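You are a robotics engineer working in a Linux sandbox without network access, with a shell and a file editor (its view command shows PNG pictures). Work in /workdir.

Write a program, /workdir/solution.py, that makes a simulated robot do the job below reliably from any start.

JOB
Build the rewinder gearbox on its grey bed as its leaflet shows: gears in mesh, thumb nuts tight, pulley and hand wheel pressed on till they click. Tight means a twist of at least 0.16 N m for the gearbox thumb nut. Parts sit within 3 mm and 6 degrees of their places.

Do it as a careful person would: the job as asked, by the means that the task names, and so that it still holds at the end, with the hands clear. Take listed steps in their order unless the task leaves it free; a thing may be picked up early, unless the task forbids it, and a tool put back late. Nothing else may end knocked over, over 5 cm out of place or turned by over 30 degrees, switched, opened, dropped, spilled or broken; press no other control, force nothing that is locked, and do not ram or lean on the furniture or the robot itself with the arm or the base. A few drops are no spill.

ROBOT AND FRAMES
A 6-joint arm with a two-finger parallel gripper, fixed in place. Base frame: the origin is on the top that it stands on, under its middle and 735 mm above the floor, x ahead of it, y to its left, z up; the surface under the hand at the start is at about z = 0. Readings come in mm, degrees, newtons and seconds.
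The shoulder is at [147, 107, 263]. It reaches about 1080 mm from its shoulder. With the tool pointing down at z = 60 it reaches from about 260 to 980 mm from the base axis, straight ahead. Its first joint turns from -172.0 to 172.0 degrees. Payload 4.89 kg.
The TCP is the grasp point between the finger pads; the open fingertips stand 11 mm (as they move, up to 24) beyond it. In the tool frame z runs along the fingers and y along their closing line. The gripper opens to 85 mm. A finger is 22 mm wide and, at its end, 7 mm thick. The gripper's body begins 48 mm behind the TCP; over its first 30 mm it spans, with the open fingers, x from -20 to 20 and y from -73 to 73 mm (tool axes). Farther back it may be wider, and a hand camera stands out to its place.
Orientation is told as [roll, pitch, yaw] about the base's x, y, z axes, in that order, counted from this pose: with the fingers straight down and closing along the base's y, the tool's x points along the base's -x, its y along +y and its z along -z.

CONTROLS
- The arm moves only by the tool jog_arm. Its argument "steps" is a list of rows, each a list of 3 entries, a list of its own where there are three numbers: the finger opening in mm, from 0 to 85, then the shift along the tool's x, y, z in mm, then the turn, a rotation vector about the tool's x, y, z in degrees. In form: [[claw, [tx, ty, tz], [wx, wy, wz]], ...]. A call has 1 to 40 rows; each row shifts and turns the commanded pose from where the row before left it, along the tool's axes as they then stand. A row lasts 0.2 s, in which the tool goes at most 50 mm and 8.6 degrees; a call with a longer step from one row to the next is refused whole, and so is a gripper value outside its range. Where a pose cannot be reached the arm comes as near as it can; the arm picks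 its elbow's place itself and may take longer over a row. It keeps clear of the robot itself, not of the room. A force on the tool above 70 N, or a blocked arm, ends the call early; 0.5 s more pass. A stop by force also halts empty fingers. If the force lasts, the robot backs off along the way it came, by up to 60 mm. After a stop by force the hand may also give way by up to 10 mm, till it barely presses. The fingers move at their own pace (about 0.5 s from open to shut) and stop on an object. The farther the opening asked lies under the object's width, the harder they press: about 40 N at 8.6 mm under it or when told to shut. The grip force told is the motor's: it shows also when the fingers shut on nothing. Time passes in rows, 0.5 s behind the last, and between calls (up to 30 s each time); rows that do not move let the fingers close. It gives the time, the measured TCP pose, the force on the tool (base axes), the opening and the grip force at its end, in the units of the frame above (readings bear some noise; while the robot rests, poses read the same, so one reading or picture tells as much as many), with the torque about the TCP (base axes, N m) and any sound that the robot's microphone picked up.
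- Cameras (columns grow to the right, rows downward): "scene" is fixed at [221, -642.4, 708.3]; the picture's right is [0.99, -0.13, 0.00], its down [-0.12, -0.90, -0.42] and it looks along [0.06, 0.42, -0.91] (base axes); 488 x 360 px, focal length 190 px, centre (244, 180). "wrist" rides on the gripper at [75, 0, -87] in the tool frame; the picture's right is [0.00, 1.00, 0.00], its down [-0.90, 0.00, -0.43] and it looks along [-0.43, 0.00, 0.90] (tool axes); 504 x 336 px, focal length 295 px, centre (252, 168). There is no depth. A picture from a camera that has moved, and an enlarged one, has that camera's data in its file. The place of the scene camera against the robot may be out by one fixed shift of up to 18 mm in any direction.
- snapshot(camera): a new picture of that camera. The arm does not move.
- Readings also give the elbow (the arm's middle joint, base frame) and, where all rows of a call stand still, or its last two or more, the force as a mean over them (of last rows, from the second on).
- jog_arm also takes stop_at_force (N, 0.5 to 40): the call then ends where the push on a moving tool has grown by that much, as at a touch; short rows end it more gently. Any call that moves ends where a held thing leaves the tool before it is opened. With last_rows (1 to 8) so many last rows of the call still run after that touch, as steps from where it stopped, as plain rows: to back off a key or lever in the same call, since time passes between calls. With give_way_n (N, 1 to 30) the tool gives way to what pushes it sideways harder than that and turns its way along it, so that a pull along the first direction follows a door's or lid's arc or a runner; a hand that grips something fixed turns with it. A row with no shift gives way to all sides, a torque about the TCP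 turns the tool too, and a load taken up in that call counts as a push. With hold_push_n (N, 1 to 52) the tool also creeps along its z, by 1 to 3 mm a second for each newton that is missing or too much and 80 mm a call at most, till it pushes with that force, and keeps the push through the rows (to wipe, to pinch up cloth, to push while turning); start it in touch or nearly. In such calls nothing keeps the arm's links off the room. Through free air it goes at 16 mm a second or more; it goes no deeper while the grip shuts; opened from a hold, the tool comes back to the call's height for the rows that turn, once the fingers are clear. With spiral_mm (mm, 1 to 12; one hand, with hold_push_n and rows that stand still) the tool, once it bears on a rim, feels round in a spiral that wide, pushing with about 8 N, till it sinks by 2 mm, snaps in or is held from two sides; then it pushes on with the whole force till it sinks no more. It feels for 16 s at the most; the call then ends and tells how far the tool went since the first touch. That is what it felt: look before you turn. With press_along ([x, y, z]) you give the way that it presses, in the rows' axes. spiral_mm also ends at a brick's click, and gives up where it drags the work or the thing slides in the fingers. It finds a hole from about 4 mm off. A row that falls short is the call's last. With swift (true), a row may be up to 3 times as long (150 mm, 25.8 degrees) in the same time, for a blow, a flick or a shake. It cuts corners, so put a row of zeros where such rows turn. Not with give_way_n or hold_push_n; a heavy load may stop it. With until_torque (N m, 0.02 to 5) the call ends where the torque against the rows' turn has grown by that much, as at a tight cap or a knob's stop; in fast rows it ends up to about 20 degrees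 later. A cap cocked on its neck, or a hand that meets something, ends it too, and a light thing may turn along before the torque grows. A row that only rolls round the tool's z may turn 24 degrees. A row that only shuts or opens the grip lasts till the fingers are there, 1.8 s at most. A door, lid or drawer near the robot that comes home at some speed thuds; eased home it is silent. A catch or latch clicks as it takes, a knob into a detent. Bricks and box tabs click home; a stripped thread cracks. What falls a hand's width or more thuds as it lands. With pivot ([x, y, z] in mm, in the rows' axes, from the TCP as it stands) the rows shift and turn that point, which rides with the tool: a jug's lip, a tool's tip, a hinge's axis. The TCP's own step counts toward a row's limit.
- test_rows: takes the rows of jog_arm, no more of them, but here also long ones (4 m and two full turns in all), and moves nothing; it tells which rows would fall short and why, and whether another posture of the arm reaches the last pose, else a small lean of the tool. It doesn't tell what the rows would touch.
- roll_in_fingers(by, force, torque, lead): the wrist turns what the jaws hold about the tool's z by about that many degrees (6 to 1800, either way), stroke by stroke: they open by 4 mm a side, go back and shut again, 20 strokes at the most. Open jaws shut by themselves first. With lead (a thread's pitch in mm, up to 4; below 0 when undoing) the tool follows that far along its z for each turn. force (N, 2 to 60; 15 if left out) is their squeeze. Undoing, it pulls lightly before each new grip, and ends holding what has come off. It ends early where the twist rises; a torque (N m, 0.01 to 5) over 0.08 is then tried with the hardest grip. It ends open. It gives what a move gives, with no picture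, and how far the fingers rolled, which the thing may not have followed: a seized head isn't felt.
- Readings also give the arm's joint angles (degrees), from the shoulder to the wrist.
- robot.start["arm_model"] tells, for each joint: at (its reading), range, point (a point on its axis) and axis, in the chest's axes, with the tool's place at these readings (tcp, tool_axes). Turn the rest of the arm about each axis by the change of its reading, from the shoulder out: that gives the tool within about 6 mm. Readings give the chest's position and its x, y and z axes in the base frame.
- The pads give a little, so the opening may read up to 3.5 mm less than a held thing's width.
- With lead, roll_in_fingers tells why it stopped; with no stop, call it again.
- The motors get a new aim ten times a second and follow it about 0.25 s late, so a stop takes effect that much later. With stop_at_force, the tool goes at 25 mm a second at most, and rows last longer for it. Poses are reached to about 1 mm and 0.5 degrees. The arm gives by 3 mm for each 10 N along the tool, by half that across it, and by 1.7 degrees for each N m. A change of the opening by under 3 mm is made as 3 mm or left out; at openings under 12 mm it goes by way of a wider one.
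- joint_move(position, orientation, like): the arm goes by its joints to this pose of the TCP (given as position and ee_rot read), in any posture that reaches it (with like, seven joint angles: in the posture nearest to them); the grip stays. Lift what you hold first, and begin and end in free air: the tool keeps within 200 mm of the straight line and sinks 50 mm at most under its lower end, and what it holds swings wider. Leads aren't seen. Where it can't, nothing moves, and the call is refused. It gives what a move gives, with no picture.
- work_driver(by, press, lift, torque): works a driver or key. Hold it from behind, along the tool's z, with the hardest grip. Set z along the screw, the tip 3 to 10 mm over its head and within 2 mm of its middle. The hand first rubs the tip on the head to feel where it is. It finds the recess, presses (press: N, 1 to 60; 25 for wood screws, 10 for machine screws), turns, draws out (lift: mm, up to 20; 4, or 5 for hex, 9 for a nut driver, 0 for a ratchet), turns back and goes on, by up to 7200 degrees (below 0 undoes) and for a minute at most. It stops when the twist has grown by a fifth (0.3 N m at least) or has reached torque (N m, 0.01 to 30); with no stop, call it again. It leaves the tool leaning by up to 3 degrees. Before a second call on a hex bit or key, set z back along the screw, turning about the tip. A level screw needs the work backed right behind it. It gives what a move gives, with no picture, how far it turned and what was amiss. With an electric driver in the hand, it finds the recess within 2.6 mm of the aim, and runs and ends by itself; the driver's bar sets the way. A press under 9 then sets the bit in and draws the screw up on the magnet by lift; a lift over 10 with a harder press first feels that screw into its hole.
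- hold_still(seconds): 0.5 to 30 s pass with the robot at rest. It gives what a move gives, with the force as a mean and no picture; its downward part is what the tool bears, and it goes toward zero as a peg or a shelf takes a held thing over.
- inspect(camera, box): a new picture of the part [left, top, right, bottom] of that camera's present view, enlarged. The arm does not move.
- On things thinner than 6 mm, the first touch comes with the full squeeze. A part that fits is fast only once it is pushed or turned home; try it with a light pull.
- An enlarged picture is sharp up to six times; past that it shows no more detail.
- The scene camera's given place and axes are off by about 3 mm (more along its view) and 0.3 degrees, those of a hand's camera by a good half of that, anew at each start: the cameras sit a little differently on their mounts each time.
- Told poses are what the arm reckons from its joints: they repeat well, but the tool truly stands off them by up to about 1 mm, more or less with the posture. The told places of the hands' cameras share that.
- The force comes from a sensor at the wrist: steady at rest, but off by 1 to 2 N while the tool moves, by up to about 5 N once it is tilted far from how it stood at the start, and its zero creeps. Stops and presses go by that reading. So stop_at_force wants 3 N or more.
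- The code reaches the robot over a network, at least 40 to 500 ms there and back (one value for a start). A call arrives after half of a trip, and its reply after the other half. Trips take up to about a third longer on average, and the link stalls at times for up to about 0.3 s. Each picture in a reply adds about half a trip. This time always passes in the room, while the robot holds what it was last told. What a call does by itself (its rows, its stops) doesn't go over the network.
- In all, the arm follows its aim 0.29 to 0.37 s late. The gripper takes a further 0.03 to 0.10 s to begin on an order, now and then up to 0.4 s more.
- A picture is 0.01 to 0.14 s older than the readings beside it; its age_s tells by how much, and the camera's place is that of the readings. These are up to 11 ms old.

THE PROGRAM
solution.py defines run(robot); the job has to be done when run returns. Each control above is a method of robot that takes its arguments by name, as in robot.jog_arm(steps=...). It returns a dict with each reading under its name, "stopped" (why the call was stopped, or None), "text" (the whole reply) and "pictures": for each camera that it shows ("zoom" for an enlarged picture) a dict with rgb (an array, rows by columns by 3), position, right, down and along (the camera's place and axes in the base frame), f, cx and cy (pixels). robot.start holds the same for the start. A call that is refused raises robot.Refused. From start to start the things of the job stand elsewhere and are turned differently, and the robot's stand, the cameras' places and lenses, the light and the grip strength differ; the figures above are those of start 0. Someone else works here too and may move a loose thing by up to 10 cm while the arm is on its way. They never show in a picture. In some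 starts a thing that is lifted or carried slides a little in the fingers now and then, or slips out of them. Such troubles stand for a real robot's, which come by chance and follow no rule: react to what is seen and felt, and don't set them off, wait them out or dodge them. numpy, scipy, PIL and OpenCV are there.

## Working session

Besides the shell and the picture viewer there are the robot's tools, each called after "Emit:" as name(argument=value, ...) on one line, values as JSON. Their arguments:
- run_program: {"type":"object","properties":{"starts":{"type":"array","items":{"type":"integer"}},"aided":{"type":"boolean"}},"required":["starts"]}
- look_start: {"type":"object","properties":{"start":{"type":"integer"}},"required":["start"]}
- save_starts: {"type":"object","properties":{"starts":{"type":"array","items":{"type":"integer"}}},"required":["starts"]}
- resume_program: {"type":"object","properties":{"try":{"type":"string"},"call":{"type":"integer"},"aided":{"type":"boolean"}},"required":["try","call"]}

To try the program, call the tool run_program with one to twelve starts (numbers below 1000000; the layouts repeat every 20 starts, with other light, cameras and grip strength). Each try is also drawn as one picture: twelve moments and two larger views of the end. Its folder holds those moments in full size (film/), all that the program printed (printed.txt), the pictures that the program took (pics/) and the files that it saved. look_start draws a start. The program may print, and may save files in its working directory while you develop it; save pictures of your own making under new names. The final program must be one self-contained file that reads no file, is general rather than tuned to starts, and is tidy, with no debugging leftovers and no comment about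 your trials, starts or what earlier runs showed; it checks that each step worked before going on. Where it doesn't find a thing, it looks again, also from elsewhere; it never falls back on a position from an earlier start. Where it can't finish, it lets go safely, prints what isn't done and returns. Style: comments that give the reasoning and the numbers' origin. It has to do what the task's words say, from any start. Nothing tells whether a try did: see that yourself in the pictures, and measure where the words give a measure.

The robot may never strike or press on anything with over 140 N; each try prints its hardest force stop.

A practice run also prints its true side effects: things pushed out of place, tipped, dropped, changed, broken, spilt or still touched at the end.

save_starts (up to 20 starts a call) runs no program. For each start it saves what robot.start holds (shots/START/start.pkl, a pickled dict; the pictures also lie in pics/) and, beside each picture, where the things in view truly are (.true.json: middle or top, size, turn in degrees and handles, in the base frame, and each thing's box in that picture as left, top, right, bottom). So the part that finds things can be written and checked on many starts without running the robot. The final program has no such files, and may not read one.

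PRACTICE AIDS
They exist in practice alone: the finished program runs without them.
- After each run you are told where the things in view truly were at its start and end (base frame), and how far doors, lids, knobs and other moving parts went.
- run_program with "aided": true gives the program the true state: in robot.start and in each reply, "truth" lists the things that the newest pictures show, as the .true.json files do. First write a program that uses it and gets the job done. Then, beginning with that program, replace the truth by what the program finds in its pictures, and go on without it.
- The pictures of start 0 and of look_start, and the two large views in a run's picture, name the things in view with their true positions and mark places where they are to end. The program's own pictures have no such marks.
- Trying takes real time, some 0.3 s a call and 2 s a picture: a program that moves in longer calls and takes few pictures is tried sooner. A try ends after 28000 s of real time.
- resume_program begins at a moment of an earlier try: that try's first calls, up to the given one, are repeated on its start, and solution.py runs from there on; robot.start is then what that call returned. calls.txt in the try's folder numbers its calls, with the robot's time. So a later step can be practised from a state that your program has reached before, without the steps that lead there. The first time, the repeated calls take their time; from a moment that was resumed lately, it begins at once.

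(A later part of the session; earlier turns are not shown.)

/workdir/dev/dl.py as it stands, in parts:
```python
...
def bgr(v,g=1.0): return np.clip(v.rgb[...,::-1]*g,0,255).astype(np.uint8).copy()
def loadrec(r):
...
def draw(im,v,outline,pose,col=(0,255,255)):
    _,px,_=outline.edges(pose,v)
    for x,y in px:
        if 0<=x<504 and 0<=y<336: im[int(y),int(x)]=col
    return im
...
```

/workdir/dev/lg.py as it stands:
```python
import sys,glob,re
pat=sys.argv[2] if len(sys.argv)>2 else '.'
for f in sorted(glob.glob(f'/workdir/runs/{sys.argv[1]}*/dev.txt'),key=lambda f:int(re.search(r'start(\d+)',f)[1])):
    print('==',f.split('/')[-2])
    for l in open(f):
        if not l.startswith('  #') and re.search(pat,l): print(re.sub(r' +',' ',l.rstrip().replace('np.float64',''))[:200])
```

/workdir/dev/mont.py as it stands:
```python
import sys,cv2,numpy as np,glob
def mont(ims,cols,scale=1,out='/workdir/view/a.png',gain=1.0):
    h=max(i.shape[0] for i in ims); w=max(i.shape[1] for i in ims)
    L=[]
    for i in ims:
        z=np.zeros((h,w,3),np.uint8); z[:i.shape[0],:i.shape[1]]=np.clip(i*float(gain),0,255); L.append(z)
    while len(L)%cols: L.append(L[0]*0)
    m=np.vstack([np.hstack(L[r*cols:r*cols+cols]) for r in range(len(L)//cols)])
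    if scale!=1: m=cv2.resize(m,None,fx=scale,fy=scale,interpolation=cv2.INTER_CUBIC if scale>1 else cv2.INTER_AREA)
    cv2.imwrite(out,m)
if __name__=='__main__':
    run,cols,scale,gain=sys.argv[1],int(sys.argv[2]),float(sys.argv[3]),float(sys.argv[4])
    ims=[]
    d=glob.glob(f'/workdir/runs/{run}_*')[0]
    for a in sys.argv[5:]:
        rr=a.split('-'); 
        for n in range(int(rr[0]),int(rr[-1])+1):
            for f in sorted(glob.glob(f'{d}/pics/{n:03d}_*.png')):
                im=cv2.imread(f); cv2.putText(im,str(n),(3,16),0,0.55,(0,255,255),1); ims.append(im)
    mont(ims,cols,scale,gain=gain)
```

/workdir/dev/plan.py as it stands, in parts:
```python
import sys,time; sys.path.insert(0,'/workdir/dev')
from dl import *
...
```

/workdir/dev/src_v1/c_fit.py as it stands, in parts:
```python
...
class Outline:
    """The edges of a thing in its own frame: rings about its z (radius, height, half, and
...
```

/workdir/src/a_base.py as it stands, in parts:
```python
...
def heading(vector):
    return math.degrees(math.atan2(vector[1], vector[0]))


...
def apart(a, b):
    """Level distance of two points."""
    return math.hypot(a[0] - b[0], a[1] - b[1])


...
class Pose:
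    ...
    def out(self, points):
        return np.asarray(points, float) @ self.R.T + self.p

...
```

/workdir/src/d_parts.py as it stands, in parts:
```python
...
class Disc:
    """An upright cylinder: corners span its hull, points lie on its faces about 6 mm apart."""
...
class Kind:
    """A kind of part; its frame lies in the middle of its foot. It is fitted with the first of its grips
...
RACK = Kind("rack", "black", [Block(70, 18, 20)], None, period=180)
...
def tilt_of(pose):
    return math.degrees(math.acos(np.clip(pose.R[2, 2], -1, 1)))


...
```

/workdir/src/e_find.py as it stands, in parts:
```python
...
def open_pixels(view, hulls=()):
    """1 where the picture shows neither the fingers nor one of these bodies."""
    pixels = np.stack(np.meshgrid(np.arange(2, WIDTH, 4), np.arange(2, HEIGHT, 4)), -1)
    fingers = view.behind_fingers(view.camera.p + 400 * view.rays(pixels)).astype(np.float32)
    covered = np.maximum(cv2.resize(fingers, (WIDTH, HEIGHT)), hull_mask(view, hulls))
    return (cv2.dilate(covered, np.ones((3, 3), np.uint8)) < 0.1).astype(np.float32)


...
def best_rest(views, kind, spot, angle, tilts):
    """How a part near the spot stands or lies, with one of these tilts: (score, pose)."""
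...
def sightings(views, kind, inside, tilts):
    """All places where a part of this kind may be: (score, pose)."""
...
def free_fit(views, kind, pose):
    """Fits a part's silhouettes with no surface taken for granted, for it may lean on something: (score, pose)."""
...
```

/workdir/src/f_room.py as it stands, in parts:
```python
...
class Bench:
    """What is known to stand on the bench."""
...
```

Emit:
run_program(starts=[2,8,10,3], aided=true)

```text
start 2: the program ran to its end; ended at 335 s after 236 calls; force stops 1, the hardest at 140 N; side effects: none; picture: runs/024_start2/film.png
truly, at the start (base frame, mm): steel shaft middle [323.0, -113.0, 40.0], turned -37.0 degrees; short gear spacer middle [460.0, -224.0, 4.0], turned -60.0 degrees; purple gear wheel middle [729.0, -635.0, 31.0], turned 55.0 degrees; steel shaft middle [350.0, -134.0, 40.0], turned -37.0 degrees; medium gear spacer middle [323.0, -358.0, 9.0], turned 126.0 degrees; green gear wheel middle [253.0, -395.0, 10.0], turned -52.0 degrees; steel shaft middle [378.0, -154.0, 40.0], turned -37.0 degrees; long gear spacer middle [290.0, -342.0, 14.0], turned 117.0 degrees; yellow gear wheel middle [863.0, -432.0, 10.0], turned 83.0 degrees; steel shaft middle [405.0, -174.0, 40.0], turned -37.0 degrees; extra long gear spacer middle [297.0, -272.0, 19.0], turned 68.0 degrees; orange gear wheel middle [257.0, -65.0, 16.0], turned 160.0 degrees; cover pillar middle [634.0, -576.0, 25.0], turned 93.0 degrees; cover pillar middle [569.0, -578.0, 25.0], turned 132.0 degrees; gearbox cover middle [429.0, -480.0, 4.0], turned -25.0 degrees; gearbox thumb nut middle [661.0, -708.0, 7.0], turned 101.0 degrees
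truly, at the end (base frame, mm): 
shaft Trouble('the arm was stopped: stopped in row 31: the force on the tool passed its limit at 140 N (the readings are from after the stop); the commanded pose is now the measured one')
shaft Trouble("the arm was stopped: stopped in row 5: the arm was blocked (arm near the robot's body); the commanded pose is now the measured one")

start 8: the program ran to its end; ended at 1157 s after 738 calls; force stops 0; side effects: none; picture: runs/024_start8/film.png
truly, at the start (base frame, mm): steel shaft middle [396.0, -204.0, 40.0], turned -79.0 degrees; short gear spacer middle [237.0, -120.0, 4.0], turned 100.0 degrees; purple gear wheel middle [445.0, -598.0, 31.0], turned -114.0 degrees; steel shaft middle [403.0, -238.0, 40.0], turned -79.0 degrees; medium gear spacer middle [388.0, -397.0, 9.0], turned -69.0 degrees; green gear wheel middle [404.0, 7.0, 10.0], turned 136.0 degrees; steel shaft middle [409.0, -271.0, 40.0], turned -79.0 degrees; long gear spacer middle [294.0, -103.0, 14.0], turned -127.0 degrees; yellow gear wheel middle [742.0, -533.0, 10.0], turned -50.0 degrees; steel shaft middle [416.0, -304.0, 40.0], turned -79.0 degrees; extra long gear spacer middle [312.0, -322.0, 19.0], turned -166.0 degrees; orange gear wheel middle [242.0, -261.0, 16.0], turned -179.0 degrees; cover pillar middle [584.0, -220.0, 25.0], turned 65.0 degrees; cover pillar middle [661.0, -305.0, 25.0], turned 146.0 degrees; gearbox cover middle [443.0, -458.0, 4.0], turned 26.0 degrees; gearbox thumb nut middle [695.0, -467.0, 7.0], turned -112.0 degrees
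truly, at the end (base frame, mm): short gear spacer middle [237.0, -120.0, 4.0], turned 100.0 degrees; purple gear wheel middle [459.0, -750.0, 31.0], turned -39.0 degrees; medium gear spacer middle [388.0, -397.0, 9.0], turned -69.0 degrees; green gear wheel middle [404.0, 7.0, 10.0], turned 136.0 degrees; long gear spacer middle [294.0, -103.0, 14.0], turned -127.0 degrees; yellow gear wheel middle [742.0, -533.0, 10.0], turned -50.0 degrees; steel shaft middle [415.0, -304.0, 40.0], turned -78.0 degrees; extra long gear spacer middle [312.0, -322.0, 19.0], turned -166.0 degrees; orange gear wheel middle [190.0, -395.0, 16.0], turned 120.0 degrees; cover pillar middle [584.0, -220.0, 25.0], turned 65.0 degrees; gearbox cover middle [443.0, -458.0, 4.0], turned 26.0 degrees; gearbox thumb nut middle [695.0, -467.0, 7.0], turned -112.0 degrees; gearbox thumb nut middle [821.0, -439.0, 7.0], turned 65.0 degrees; belt pulley middle [580.0, -565.0, 7.0], turned -114.0 degrees; hand wheel middle [720.0, -382.0, 19.0], turned -170.0 degrees; shaft rack middle [405.0, -254.0, 10.0], turned -78.0 degrees
short spacer Trouble('no short spacer could be found and picked up')

start 10: the program ran to its end; ended at 554 s after 284 calls; force stops 0; side effects: none; picture: runs/024_start10/film.png
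truly, at the start (base frame, mm): short gear spacer middle [529.0, -209.0, 4.0], turned -120.0 degrees; purple gear wheel middle [602.0, -359.0, 31.0], turned -103.0 degrees; medium gear spacer middle [369.0, -373.0, 9.0], turned 15.0 degrees; green gear wheel middle [451.0, -73.0, 10.0], turned -21.0 degrees; steel shaft middle [580.0, -11.0, 40.0], turned -32.0 degrees; yellow gear wheel middle [818.0, -456.0, 10.0], turned -93.0 degrees; steel shaft middle [608.0, -30.0, 40.0], turned -32.0 degrees; extra long gear spacer middle [353.0, -123.0, 19.0], turned -105.0 degrees; orange gear wheel middle [769.0, -201.0, 16.0], turned 98.0 degrees; cover pillar middle [516.0, -145.0, 25.0], turned 176.0 degrees; cover pillar middle [576.0, -289.0, 25.0], turned -62.0 degrees; gearbox cover middle [443.0, -252.0, 4.0], turned -40.0 degrees; gearbox thumb nut middle [535.0, -442.0, 7.0], turned 46.0 degrees; gearbox thumb nut middle [764.0, -553.0, 7.0], turned -168.0 degrees; belt pulley middle [869.0, -386.0, 7.0], turned -13.0 degrees; hand wheel middle [623.0, -614.0, 19.0], turned 110.0 degrees
truly, at the end (base frame, mm): purple gear wheel middle [602.0, -359.0, 31.0], turned -103.0 degrees; medium gear spacer middle [369.0, -373.0, 9.0], turned 15.0 degrees; green gear wheel middle [296.0, -289.0, 10.0], turned -129.0 degrees; yellow gear wheel middle [678.0, -474.0, 10.0], turned -158.0 degrees; extra long gear spacer middle [353.0, -123.0, 19.0], turned -105.0 degrees; orange gear wheel middle [769.0, -201.0, 16.0], turned 98.0 degrees; cover pillar middle [516.0, -145.0, 25.0], turned 176.0 degrees; cover pillar middle [576.0, -289.0, 25.0], turned -62.0 degrees; gearbox cover middle [443.0, -252.0, 4.0], turned -40.0 degrees; gearbox thumb nut middle [466.0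, -403.0, 7.0], turned -18.0 degrees; gearbox thumb nut middle [764.0, -553.0, 7.0], turned -168.0 degrees; hand wheel middle [623.0, -614.0, 19.0], turned 110.0 degrees; black motor lead middle [916.0, -630.0, 2.0]; black lead plug middle [969.0, -550.0, 6.0], turned -45.0 degrees; yellow end stop lead middle [972.0, -686.0, 2.0]; yellow lead plug middle [1025.0, -606.0, 6.0], turned -45.0 degrees
truly, parts that move: brown flat box lid flap turns from 90 (shut) to 0 (open) degrees: 0 at the start, 0 to 0 on the way, 0 at the end; brown flat box right lid wing turns from 90 (shut) to 0 (open) degrees: 0 at the start, 0 to 0 on the way, 0 at the end

start 3: the program ran to its end; ended at 729 s after 348 calls; force stops 0; side effects: none; picture: runs/024_start3/film.png
truly, at the start (base frame, mm): purple gear wheel middle [689.0, -572.0, 31.0], turned -104.0 degrees; medium gear spacer middle [269.0, -234.0, 9.0], turned -1.0 degrees; green gear wheel middle [357.0, -392.0, 10.0], turned 61.0 degrees; yellow gear wheel middle [520.0, -616.0, 10.0], turned -57.0 degrees; steel shaft middle [462.0, -178.0, 40.0], turned -62.0 degrees; extra long gear spacer middle [581.0, -156.0, 19.0], turned 144.0 degrees; orange gear wheel middle [308.0, -67.0, 16.0], turned -45.0 degrees; cover pillar middle [785.0, -560.0, 25.0], turned -49.0 degrees; cover pillar middle [621.0, -183.0, 25.0], turned 34.0 degrees; gearbox cover middle [459.0, -321.0, 4.0], turned -49.0 degrees; gearbox thumb nut middle [440.0, -418.0, 7.0], turned 67.0 degrees; gearbox thumb nut middle [737.0, -335.0, 7.0], turned 66.0 degrees; belt pulley middle [752.0, -492.0, 7.0], turned 176.0 degrees; hand wheel middle [904.0, -365.0, 19.0], turned 118.0 degrees
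truly, at the end (base frame, mm): purple gear wheel middle [689.0, -572.0, 31.0], turned -104.0 degrees; yellow gear wheel middle [520.0, -616.0, 10.0], turned -57.0 degrees; extra long gear spacer middle [581.0, -156.0, 19.0], turned 144.0 degrees; orange gear wheel middle [308.0, -67.0, 16.0], turned -45.0 degrees; cover pillar middle [785.0, -560.0, 25.0], turned -49.0 degrees; cover pillar middle [621.0, -183.0, 25.0], turned 34.0 degrees; gearbox cover middle [459.0, -321.0, 4.0], turned -49.0 degrees; gearbox thumb nut middle [737.0, -335.0, 7.0], turned 66.0 degrees; belt pulley middle [820.0, -417.0, 7.0], turned -90.0 degrees; hand wheel middle [538.0, -502.0, 19.0], turned -25.0 degrees; black motor lead middle [845.0, -700.0, 2.0]; black lead plug middle [898.0, -621.0, 6.0], turned -45.0 degrees; shaft rack middle [437.0, -133.0, 10.0], turned -62.0 degrees; black lead plug middle [925.0, -648.0, 6.0], turned -45.0 degrees; gearbox leaflet middle [727.0, -99.0, 133.0], turned -44.0 degrees; yellow end stop lead middle [901.0, -757.0, 2.0]
```

```bash
cd /workdir; python dev/lg.py 024 'FOUND|STUDY|LAND|FLIP|RECOV|FAILED|MISSING|NOWAY|NO GRIP|SLIP|Error|foot|seen' | cut -c1-210
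```

```text
== 024_start2
FAILED shaft Trouble('the arm was stopped: stopped in row 31: the force on the tool passed its limit at 140 N (the readings are from after the stop); the commanded pose is now the measured one')
FAILED shaft Trouble("the arm was stopped: stopped in row 5: the arm was blocked (arm near the robot's body); the commanded pose is now the measured one")
FOUND extra long spacer [('extra long spacer', array([ 92., -380., 20.]), 0, (0.65)), ('long spacer', array([ 290., -342., 15.]), 0, (0.72)), ('medium spacer', array([ 324., -359., 10.]), 0, (0.74)), 
 STUDY extra long spacer 3 [(0.8), (0.34)] [ 91.67 -380.17 19.59] free 0.82 [ 91.97 -380.17 19.59] 0 [((92.0, -380.0, 19.0), 0)]
RECOVERED extra long spacer [((92.0, -380.0, 19.0), 0), ((92.0, -380.0, 157.0), 0)]
 LAND extra long spacer slant 0 lean 0 tilt 0.0
FOUND medium spacer [('medium spacer', array([ 259., -533., 8.]), 90, (0.77)), ('long spacer', array([ 291., -341., 15.]), 0, (0.75)), ('short spacer', array([ 461., -224., 5.]), 0, (0.72)), ('short s
 STUDY medium spacer 3 [(0.5), (0.79)] [ 258.15 -533.38 8.09] free 0.84 [ 258.36 -533.38 7.88] 89 [((259.0, -534.0, 8.0), 90)]
 LAND medium spacer slant 73 lean 73 tilt 0.0
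RECOVERED medium spacer [((253.0, -526.0, 147.0), 180), ((253.0, -525.0, 9.0), 180), ((259.0, -534.0, 8.0), 90)]
 LAND medium spacer slant 0 lean 0 tilt 0.0
== 024_start3
 LAND pulley slant 0 lean 2 tilt 2.0
FLIP pulley True
 LAND mpulley slant -119 lean -45 tilt 74
FOUND pulley [('pulley', array([ 822., -406., 17.]), 90, (0.62))] [((820.0, -416.0, 7.0), 0), ((821.0, -409.0, 16.0), 90)]
 STUDY pulley 3 [(0.39), (0.78), (0.39)] [ 821.07 -408.37 16.62] free 0.81 [ 820.95 -408.04 16.55] 89 [((821.0, -409.0, 16.0), 90)]
 LAND pulley slant -77 lean -45 tilt 32.0
 STUDY pulley 3 [(0.84), (0.51), (0.84)] [ 814.36 -417.85 7.09] free 0.88 [ 814. -417.71 7.15] 179 [((821.0, -409.0, 16.0), 90)]
 LAND pulley slant 150 lean -30 tilt 180.0
 STUDY pulley 3 [(0.82), (0.45), (0.84)] [ 820.05 -416.36 7.09] free 0.88 [ 820.17 -416.55 7.09] 179 [((820.0, -417.0, 7.0), 180)]
 LAND pulley slant 147 lean 57 tilt 90.0
 STUDY pulley 3 [(0.41), (0.79), (0.41)] [ 822.57 -421.38 16.62] free 0.83 [ 822.6 -421.57 16.49] 89 [((823.0, -422.0, 16.0), 90)]
 LAND pulley slant -79 lean -45 tilt 34.0
 STUDY pulley 3 [(0.87), (0.5), (0.83)] [ 816.97 -417.71 6.14] free 0.88 [ 816.28 -418.08 6.79] 1 [((816.0, -419.0, 7.0), 0)]
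RECOVERED pulley [((816.0, -419.0, 7.0), 0), ((816.0, -419.0, 108.0), 0)]
 LAND pulley slant 0 lean 0 tilt 0.0
 LAND hand wheel slant 0 lean 0 tilt 0.0
FLIP hand wheel True
 LAND mhand wheel slant 139 lean 75 tilt 64
FOUND hand wheel [('hand wheel', array([ 559., -496., 18.]), 150, (0.77))] [((565.0, -499.0, 8.0), 148), ((904.0, -365.0, 19.0), 0)]
 STUDY hand wheel 3 [(0.35), (0.38), (0.82)] [ 558.12 -496.85 18.2 ] free 0.87 [ 558.45 -496.63 18.63] 149 [((565.0, -499.0, 8.0), 148)]
 LAND hand wheel slant -104 lean -50 tilt 54.0
 STUDY hand wheel 3 [(0.78), (0.18), (0.4)] [ 531.87 -508.64 5.32] free 0.8 [ 531.32 -509.19 6.14] 1 [((532.0, -509.0, 19.0), 0)]
RECOVERED hand wheel [((532.0, -510.0, 121.0), 1), ((532.0, -509.0, 19.0), 0)]
 LAND hand wheel slant 0 lean 0 tilt 0.0
== 024_start8
FOUND pillar [('pillar', array([ 458., -114., 8.]), 90, (0.77))] [((458.0, -114.0, 9.0), 90), ((584.0, -220.0, 25.0), 0), ((661.0, -305.0, 25.0), 0)]
 STUDY pillar 3 [(0.34), (0.81)] [ 457.7 -114.03 8.42] free 0.85 [ 457.73 -113.89 8.86] 91 [((458.0, -114.0, 9.0), 90)]
NO GRIP
MISSING
 STUDY pillar 3 [(0.34), (0.81)] [ 457.78 -113.87 8.42] free 0.85 [ 457.92 -113.69 8.84] 90 [((458.0, -114.0, 9.0), 90)]
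NO GRIP
MISSING
 STUDY pillar 3 [(0.25), (0.8)] [ 458.13 -113.7 8.42] free 0.85 [ 457.77 -113.89 9.06] 90 [((458.0, -114.0, 9.0), 90)]
 LAND pillar slant 79 lean 79 tilt 0.0
RECOVERED pillar [((433.0, -126.0, 128.0), 1), ((433.0, -125.0, 25.0), 0)]
 LAND pillar slant 0 lean 0 tilt 0.0
FOUND purple gear [('purple gear', array([ 439., -771., 14.]), 0, (0.76))] [((439.0, -771.0, 31.0), 0)]
 STUDY purple gear 3 [(0.8), (0.32)] [ 439.64 -771.38 13.72] free 0.81 [ 439.56 -771.24 13.52] 0 [((439.0, -771.0, 31.0), 0)]
 STUDY purple gear 3 [(0.8), (0.32)] [ 439.3 -770.94 13.72] free 0.81 [ 439.85 -771.14 13.46] 1 [((439.0, -771.0, 31.0), 0)]
RECOVERED purple gear [((439.0, -771.0, 31.0), 0), ((439.0, -771.0, 134.0), 0)]
 LAND purple gear slant 0 lean 0 tilt 0.0
 LAND orange gear slant 0 lean 0 tilt 0.0
FLIP orange gear True
 LAND morange gear slant 180 lean 0 tilt 180
FOUND orange gear [('orange gear', array([ 191., -395., 6.]), 0, (0.7))] [((190.0, -396.0, 16.0), 0), ((242.0, -261.0, 16.0), 0)]
 STUDY orange gear 3 [(0.79), (0.39), (0.38)] [ 190.37 -395.79 6.37] free 0.8 [ 190.79 -395.37 6.41] 5 [((190.0, -396.0, 16.0), 0)]
RECOVERED orange gear [((190.0, -396.0, 16.0), 0), ((190.0, -396.0, 119.0), 0)]
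 LAND orange gear slant 0 lean 0 tilt 0.0
NOWAY
NOWAY
NOWAY
 STUDY short spacer 3 [(0.41), (0.41)] [ 871.52 -648.45 6.92] free 0.47 [ 872.39 -650.02 4.52] 69 []
MISSING
NOWAY
NOWAY
NOWAY
NOWAY
NOWAY
NOWAY
NOWAY
 STUDY short spacer 3 [(0.42), (0.41)] [ 873.25 -651.26 3.42] free 0.48 [ 872.23 -649.63 5.55] 30 []
MISSING
FAILED short spacer Trouble('no short spacer could be found and picked up')
== 024_start10
 LAND green gear slant 0 lean 0 tilt 0.0
FLIP green gear True
 LAND mgreen gear slant 180 lean 0 tilt 360.0
FOUND green gear [('green gear', array([ 297., -288., 6.]), 0, (0.72))] [((297.0, -288.0, 10.0), 0), ((451.0, -73.0, 10.0), 0)]
 STUDY green gear 3 [(0.8), (0.18), (0.38)] [ 296.9 -288.64 6.4 ] free 0.8 [ 296.65 -288.5 6.44] 3 [((297.0, -288.0, 10.0), 0)]
RECOVERED green gear [((297.0, -288.0, 10.0), 0), ((297.0, -288.0, 113.0), 0)]
 LAND green gear slant 0 lean 0 tilt 0.0
 LAND thumb nut slant 0 lean 0 tilt 0.0
FLIP thumb nut True
 LAND mthumb nut slant -118 lean -38 tilt 80
FOUND thumb nut [('thumb nut', array([ 465., -400., 12.]), 90, (0.64))] [((465.0, -399.0, 13.0), 90), ((535.0, -442.0, 7.0), 0), ((764.0, -553.0, 7.0), 0)]
 STUDY thumb nut 3 [(0.45), (0.68)] [ 463.89 -400.36 12.26] free 0.71 [ 463.8 -400.36 12.32] 91 [((465.0, -399.0, 13.0), 90)]
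 LAND thumb nut slant 59 lean 55 tilt 4.0
 STUDY thumb nut 3 [(0.64), (0.52)] [ 462. -398.34 6.76] free 0.67 [ 462.42 -397.99 9.03] 20 [((463.0, -398.0, 7.0), 0)]
RECOVERED thumb nut [((462.0, -398.0, 7.0), 0), ((463.0, -398.0, 7.0), 0), ((463.0, -398.0, 109.0), 0)]
 LAND thumb nut slant 0 lean 0 tilt 0.0
 LAND yellow gear slant 0 lean 0 tilt 0.0
FLIP yellow gear True
 LAND myellow gear slant 180 lean 0 tilt 360.0
FOUND yellow gear [('yellow gear', array([ 677., -474., 6.]), 0, (0.67))] [((678.0, -475.0, 10.0), 0), ((818.0, -456.0, 10.0), 0)]
 STUDY yellow gear 3 [(0.75), (0.15), (0.39)] [ 678.06 -474.99 6.4 ] free 0.76 [ 678.33 -474.93 6.47] 4 [((678.0, -475.0, 10.0), 0)]
RECOVERED yellow gear [((678.0, -475.0, 10.0), 0), ((678.0, -474.0, 112.0), 0)]
 LAND yellow gear slant 0 lean 0 tilt 0.0
```

```bash
cd /workdir; grep -n -B4 -A8 '140 N' runs/024_start2/dev.txt | head -16 | cut -c1-230; ls runs/024_start2/ runs/024_start2/film; grep -n -B1 -A1 '140' runs/024_start2/calls.txt | cut -c1-300 | head
```

```text
60-  #81 jog_arm 2r  t=98 p=[404.8, -174.3, 81.7] rot=[0.0, -0.3, -45.9] F=[-0.4, 0.4, 0.5] T=[-0.04, -0.02, -0.01] gap=8.1/49.7  mean force=[-0.29, 0.21, 0.52]
61-  #82 inspect shaft look
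62-  seehold 0.78 0.86
63-  #83 jog_arm 8r  t=100 p=[404.8, -174.1, 179.1] rot=[-0.3, 0.2, -45.9] F=[0.2, -0.3, 0.0] T=[0.04, 0.03, -0.02] gap=8.1/50.2 
64:  #85 jog_arm 33r  t=107 p=[409.5, -34.3, 123.4] rot=[0.1, 75.7, 86.6] F=[0.1, -0.3, 0.0] T=[0.03, 0.08, -0.04] gap=8.1/49.5 stopped in row 31: the force on the tool passed its limit at 140 N (the readings are from  the wrist l
65:FAILED shaft Trouble('the arm was stopped: stopped in row 31: the force on the tool passed its limit at 140 N (the readings are from after the stop); the commanded pose is now the measured one')
66:  #86 jog_arm 2r  t=109 p=[409.3, -34.2, 123.6] rot=[0.3, 75.7, 86.8] F=[-0.2, -0.2, 0.5] T=[0.04, 0.07, 0.01] gap=19.6/0.1  mean force=[-0.2, -0.42, 0.66] the wrist leant on something, up to 31 N= heard=thud hardest press of b
67:  #88 jog_arm 40r  t=111 p=[388.7, -56.1, 155.9] rot=[-1.1, 75.3, 85.4] F=[-0.6, -0.6, 0.3] T=[0.03, 0.05, 0.05] gap=84.8/0.1 stopped in row 5: the arm was blocked (arm near the robot's body); the commanded pose is n the wrist 
68-FAILED shaft Trouble("the arm was stopped: stopped in row 5: the arm was blocked (arm near the robot's body); the commanded pose is now the measured one")
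69-PICK extra long spacer [ 296.48 -272.48   19.59] tilt 0 lean 0 yaw -73 n 8 room 30.0 w 15
70:  #91 jog_arm 35r  t=119 p=[309.0, -310.2, 200.0] rot=[0.1, 0.3, -72.6] F=[-0.7, -0.2, -0.2] T=[0.03, -0.1, -0.01] gap=84.8/0.0  mean force=[-0.27, 0.21, -0.08] hardest press of base, trunk or arm so far=94 N stops so far=2, th
71-  #92 snapshot extra long spacer look
72-  #93 inspect extra long spacer look
73-  far short spacer [ 299.33 -275.85    0.59] 0.43
74-  far medium spacer [ 298.1  -274.12    0.59] 0.46
75-  far long spacer [ 297.59 -273.13    0.59] 0.65
runs/024_start2/:
calls.txt
dev.txt
film
film.png
log.pkl
pics
printed.txt
solution.py

runs/024_start2/film:
00_0s.png
01_20s.png
02_40s.png
03_58s.png
04_79s.png
05_98s.png
06_136s.png
07_164s.png
08_198s.png
09_238s.png
10_283s.png
11_335s.png
139-139 171.1 s test_rows
140:140 171.3 s test_rows
141-141 171.5 s test_rows
```

View /workdir/runs/024_start2/film.png

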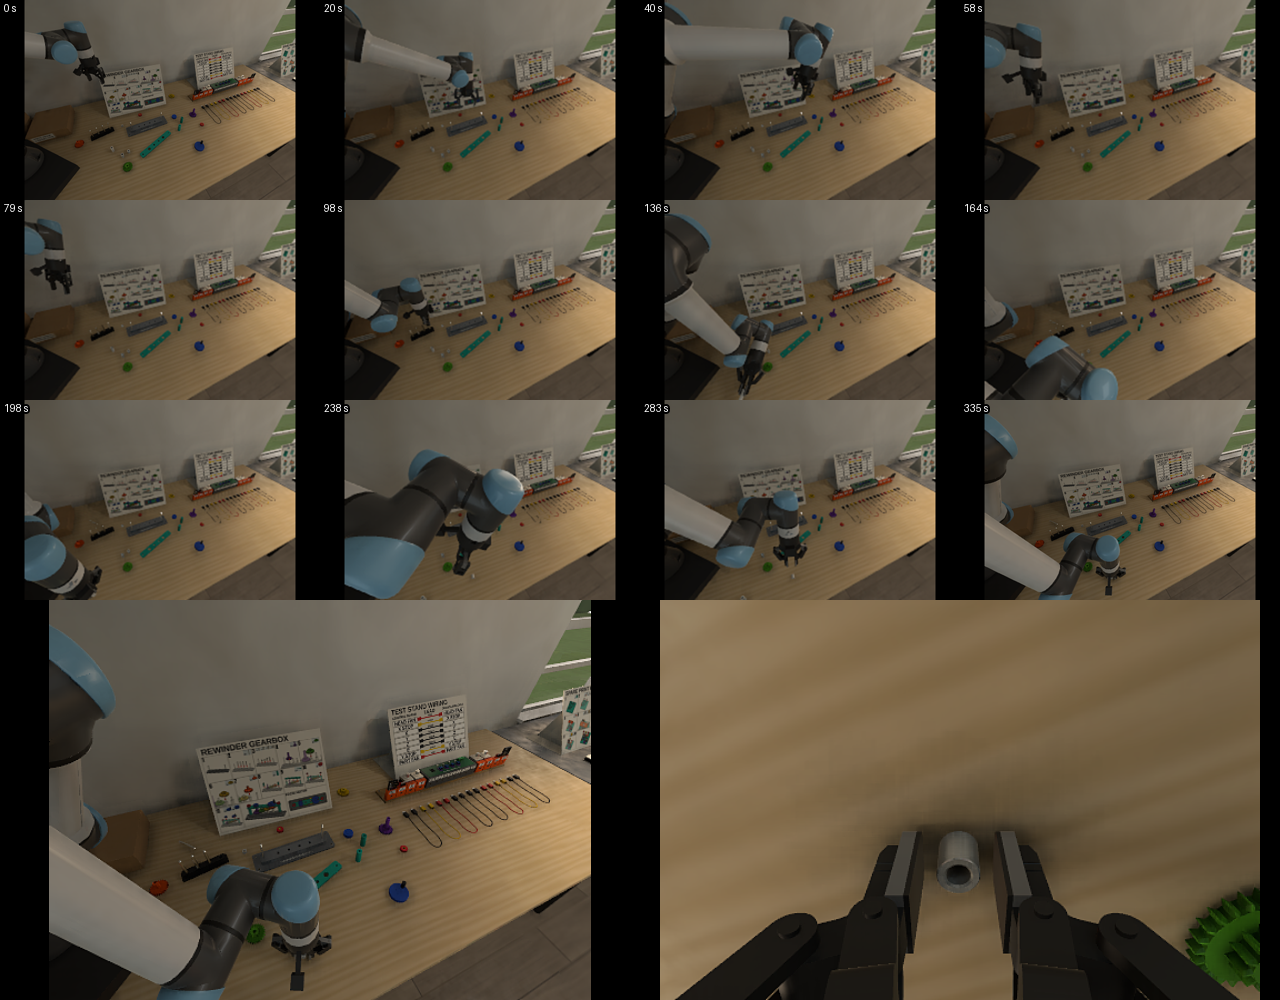

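```bash
cd /workdir; grep -B6 -m2 'NO GRIP' runs/024_start8/dev.txt | cut -c1-200; grep 'PICK pillar' runs/024_start8/dev.txt; python - <<'E'
import sys; sys.path.insert(0,'/workdir/dev')
from dl import *
ims=[]
for r,pat in (('024_start3','pulley study'),('024_start10','thumb nut study'),('024_start3','hand wheel study')):
    d=loadrec(r); V=[v for v in d['views'] if v.tag==pat and v.f>400]
    for v in V[:15 if 'pul' in pat else 6 if 'nut' in pat else 3]:
        im=bgr(v,1.5)[48:288,132:372].copy(); cv2.putText(im,str(v.n),(3,16),0,0.5,(0,255,255),1); ims.append(im)
cv2.imwrite('view/a.png',np.vstack([np.hstack(ims[i:i+6]) for i in range(0,24,6)]))
E
```

```text
  #113 jog_arm 40r  t=164 p=[456.9, -123.7, 125.3] rot=[0.6, 55.1, -97.7] F=[4.0, 1.8, 0.4] T=[-0.25, 0.4, 0.51] gap=29.4/0.0 
  #114 jog_arm 5r  t=165 p=[455.5, -121.4, 124.9] rot=[-0.1, 57.3, -103.9] F=[4.2, 1.7, 0.7] T=[-0.27, 0.42, 0.52] gap=29.4/0.1  mean force=[4.25, 1.91, 0.66]
  #115 jog_arm 2r  t=166 p=[455.5, -121.4, 124.9] rot=[-0.1, 57.3, -103.9] F=[4.3, 1.9, 0.7] T=[-0.28, 0.41, 0.51] gap=29.4/0.0  mean force=[4.29, 1.95, 0.76]
  #116 jog_arm 9r {'stop_at_force': 5} t=171 p=[455.2, -122.0, 27.0] rot=[-0.2, 57.1, -103.9] F=[4.6, 2.2, 0.7] T=[-0.3, 0.44, 0.54] gap=29.4/0.1 stopped in row 8: the force on the tool changed by as 
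  #117 jog_arm 2r  t=172 p=[455.1, -121.9, 28.0] rot=[-0.1, 57.3, -103.9] F=[4.3, 2.0, 0.3] T=[-0.24, 0.39, 0.5] gap=29.4/0.0 
  #118 jog_arm 8r  t=175 p=[455.2, -121.8, 125.1] rot=[-0.1, 57.3, -103.9] F=[4.2, 2.0, 0.1] T=[-0.22, 0.38, 0.49] gap=29.4/0.0 
NO GRIP
--
  #139 jog_arm 40r  t=232 p=[457.3, -123.6, 125.7] rot=[0.9, 55.1, -97.2] F=[4.1, 1.9, 0.0] T=[-0.2, 0.39, 0.51] gap=30.1/0.1 
  #140 jog_arm 5r  t=233 p=[456.3, -122.0, 125.4] rot=[0.2, 57.3, -103.7] F=[4.5, 1.9, 0.2] T=[-0.23, 0.41, 0.54] gap=30.1/0.1  mean force=[4.66, 1.83, 0.33]
  #141 jog_arm 2r  t=234 p=[456.3, -122.0, 125.4] rot=[0.2, 57.3, -103.7] F=[4.5, 1.6, 0.2] T=[-0.21, 0.41, 0.56] gap=30.1/0.0  mean force=[4.65, 1.75, 0.35]
  #142 jog_arm 9r {'stop_at_force': 5} t=239 p=[456.3, -121.9, 27.2] rot=[0.2, 57.3, -103.7] F=[4.1, 2.1, -0.3] T=[-0.19, 0.37, 0.48] gap=30.1/0.0 stopped in row 8: the force on the tool changed by as
  #143 jog_arm 2r  t=240 p=[456.4, -122.1, 28.3] rot=[0.2, 57.3, -103.7] F=[4.3, 2.2, 0.0] T=[-0.23, 0.4, 0.49] gap=30.1/0.1 
  #144 jog_arm 8r  t=243 p=[456.3, -121.8, 124.9] rot=[0.2, 57.3, -103.7] F=[4.3, 2.0, 0.2] T=[-0.23, 0.4, 0.49] gap=30.1/0.1 
NO GRIP
PICK pillar [ 661.19 -305.45   23.92] tilt 0 lean 0 yaw -36 n 8 room 30.0 w 18
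PICK pillar [ 457.7  -114.03    8.42] tilt 90 lean 57 yaw -104 n 8 room 10.2 w 18
PICK pillar [ 457.78 -113.21    8.42] tilt 90 lean 57 yaw -104 n 8 room 10.2 w 18
PICK pillar [ 458.8  -113.7     8.42] tilt 90 lean -11 yaw -105 n 8 room 30.0 w 18
PICK pillar [ 432.34 -124.64   23.92] tilt 0 lean 0 yaw -38 n 8 room 25.9 w 18
```

View /workdir/view/a.png

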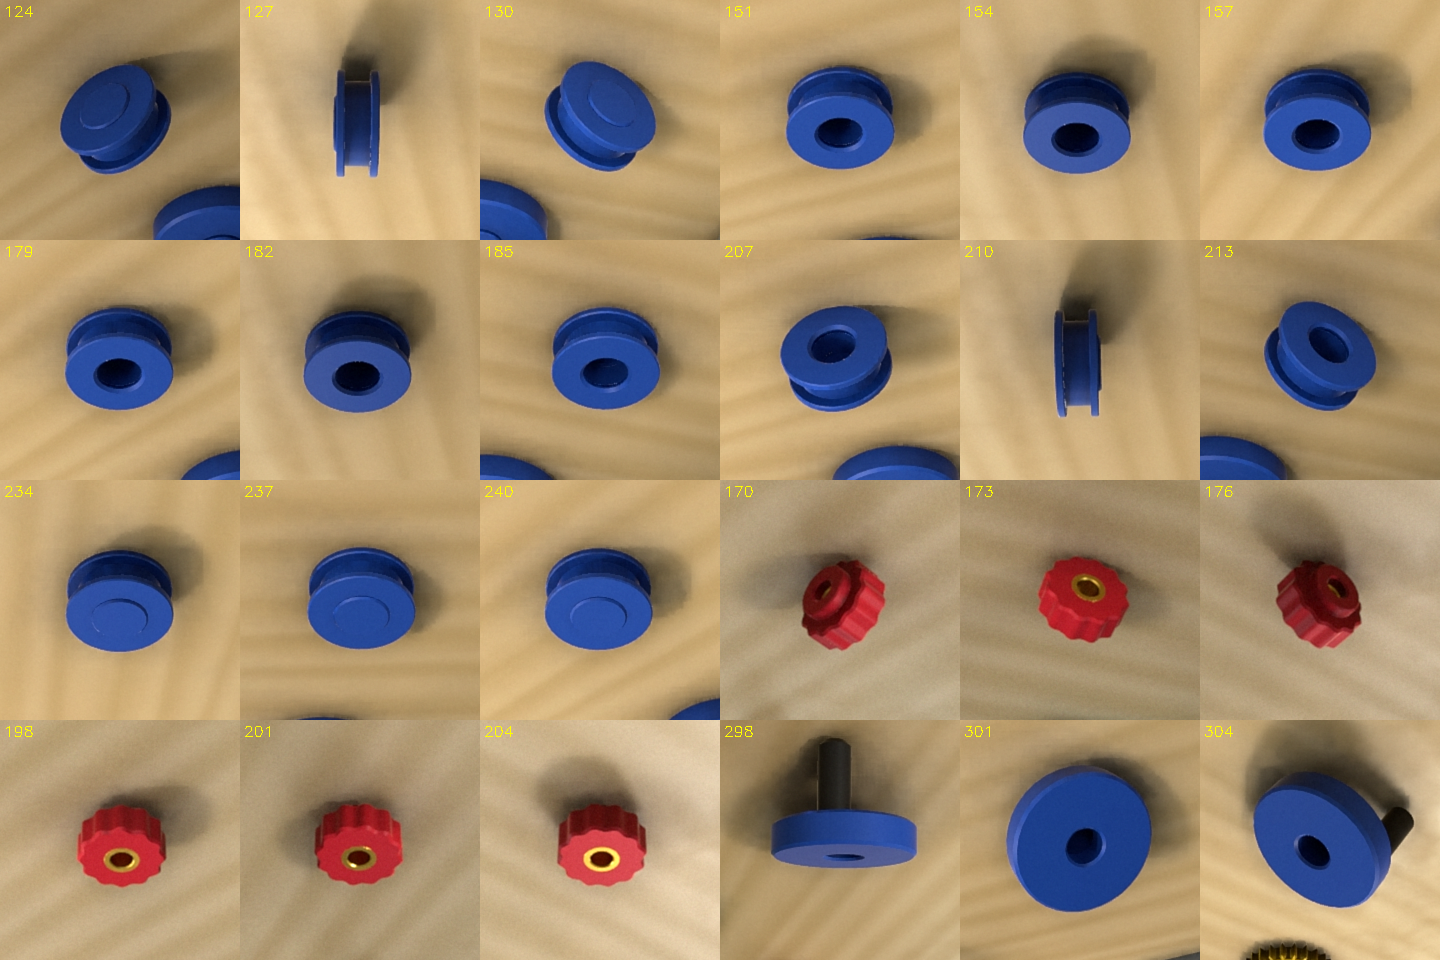

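```bash
cd /workdir; cat > /tmp/t.py <<'E'
import sys; sys.path.insert(0,'/workdir/dev')
from dl import *
d=loadrec('024_start8'); B=Bench(d['bed'])
V=[v for v in d['views'] if v.tag=='fallen' and v.n<112]
for v in V: v.open=open_pixels(v,B.hulls)
print('rack in re-look',len(V),[(round(s,2),p.p) for s,p in sightings(V,RACK,lambda p:apart(p,[405,-254])<60,(0,))])
d=loadrec('024_start10'); V=[v for v in d['views'] if v.n in (170,173,176)]
for v in V: v.open=open_pixels(v)
for r,h,R in ((7.5,4,12.5),(6.5,4,12.5),(7.5,4,12),(7,4,12),(7,5,12),(8,4,12),(7,3,12),(7,4,11.6)):
    k=Kind('n','red',[Disc(r,0,h),Disc(R,h,14)],None,rests=(90,))
    s,p=best_rest(V,k,np.array([464,-400,0.]),0,(90,)); s2,p2=free_fit(V,k,p); print(r,h,R,round(s,3),round(s2,3),p2.out(k.centre),round(tilt_of(p2)),round(heading(p2.R[:,2])))
    if (r,h,R)==(7,4,12):
        ims=[]
        for v in V:
            im=bgr(v,1.5); o=Outline(rings=[(r,0,0),(R,h,0),(R,14,0),(5.15,14,0)]); draw(im,v,o,p2); ims.append(cv2.resize(im[88:248,172:332],None,fx=2.5,fy=2.5))
        cv2.imwrite('view/a.png',np.hstack(ims))
E
python /tmp/t.py
```

```text
rack in re-look 3 [(np.float64(0.46), array([ 406.16, -248.36,    0.  ])), (np.float64(0.45), array([ 407.51, -241.2 ,    0.  ])), (np.float64(0.46), array([ 406.23, -251.16,    0.  ]))]
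7.5 4 12.5 0.761 0.804 [ 464.37 -399.68   12.65] 86 -138
6.5 4 12.5 0.759 0.8 [ 464.37 -399.68   12.5 ] 88 -139
7.5 4 12 0.745 0.796 [ 464.23 -399.68   12.67] 89 -137
7 4 12 0.744 0.792 [ 464.27 -399.83   12.44] 89 -137
7 5 12 0.734 0.788 [ 464.25 -399.73   12.65] 88 -137
8 4 12 0.739 0.794 [ 464.28 -399.71   12.77] 87 -138
7 3 12 0.742 0.782 [ 464.27 -399.83   12.44] 89 -138
7 4 11.6 0.698 0.759 [ 464.28 -399.69   12.51] 90 -136
```

View /workdir/view/a.png

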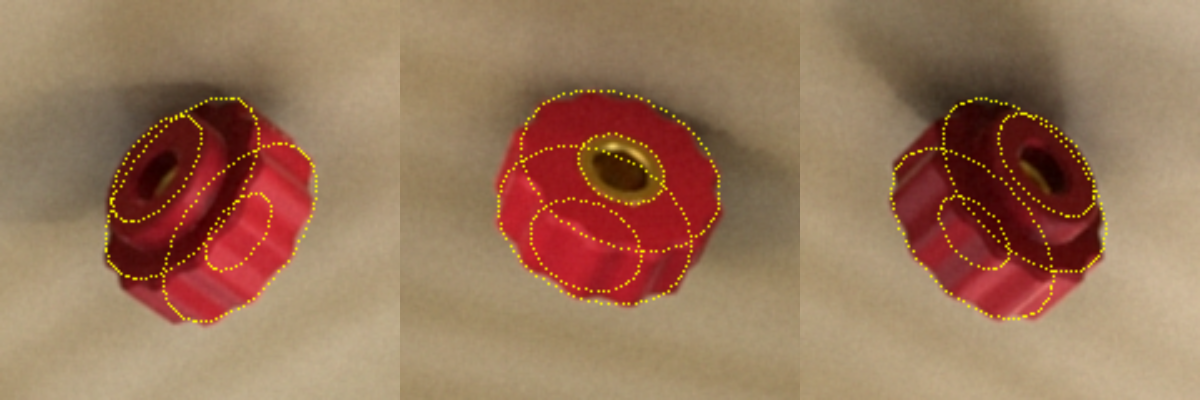

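```bash
cd /workdir; wc -l src/*.py dev/*.py
```

```text
   267 src/a_base.py
   152 src/b_pics.py
   222 src/c_fit.py
   125 src/d_parts.py
   175 src/e_find.py
   122 src/f_room.py
   238 src/g_move.py
   378 src/h_grip.py
   140 src/i_job.py
    23 dev/ba0.py
    31 dev/ba1.py
     6 dev/build.py
    51 dev/dl.py
     6 dev/lg.py
    53 dev/lib0.py
    20 dev/mont.py
    29 dev/plan.py
    24 dev/plotlay.py
     9 dev/pm.py
    57 dev/prof.py
    29 dev/rec.py
    55 dev/z_drop.py
     8 dev/z_m1.py
    16 dev/z_m2.py
    26 dev/z_m3.py
    31 dev/z_m4.py
    99 dev/z_mech.py
    17 dev/z_run.py
    64 dev/z_survey.py
    21 dev/z_t.py
  2494 total
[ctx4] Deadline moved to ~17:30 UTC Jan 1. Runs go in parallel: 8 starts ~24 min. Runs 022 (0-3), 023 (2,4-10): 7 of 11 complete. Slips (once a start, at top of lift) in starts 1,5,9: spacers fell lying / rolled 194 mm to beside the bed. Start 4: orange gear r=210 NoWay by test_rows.
```

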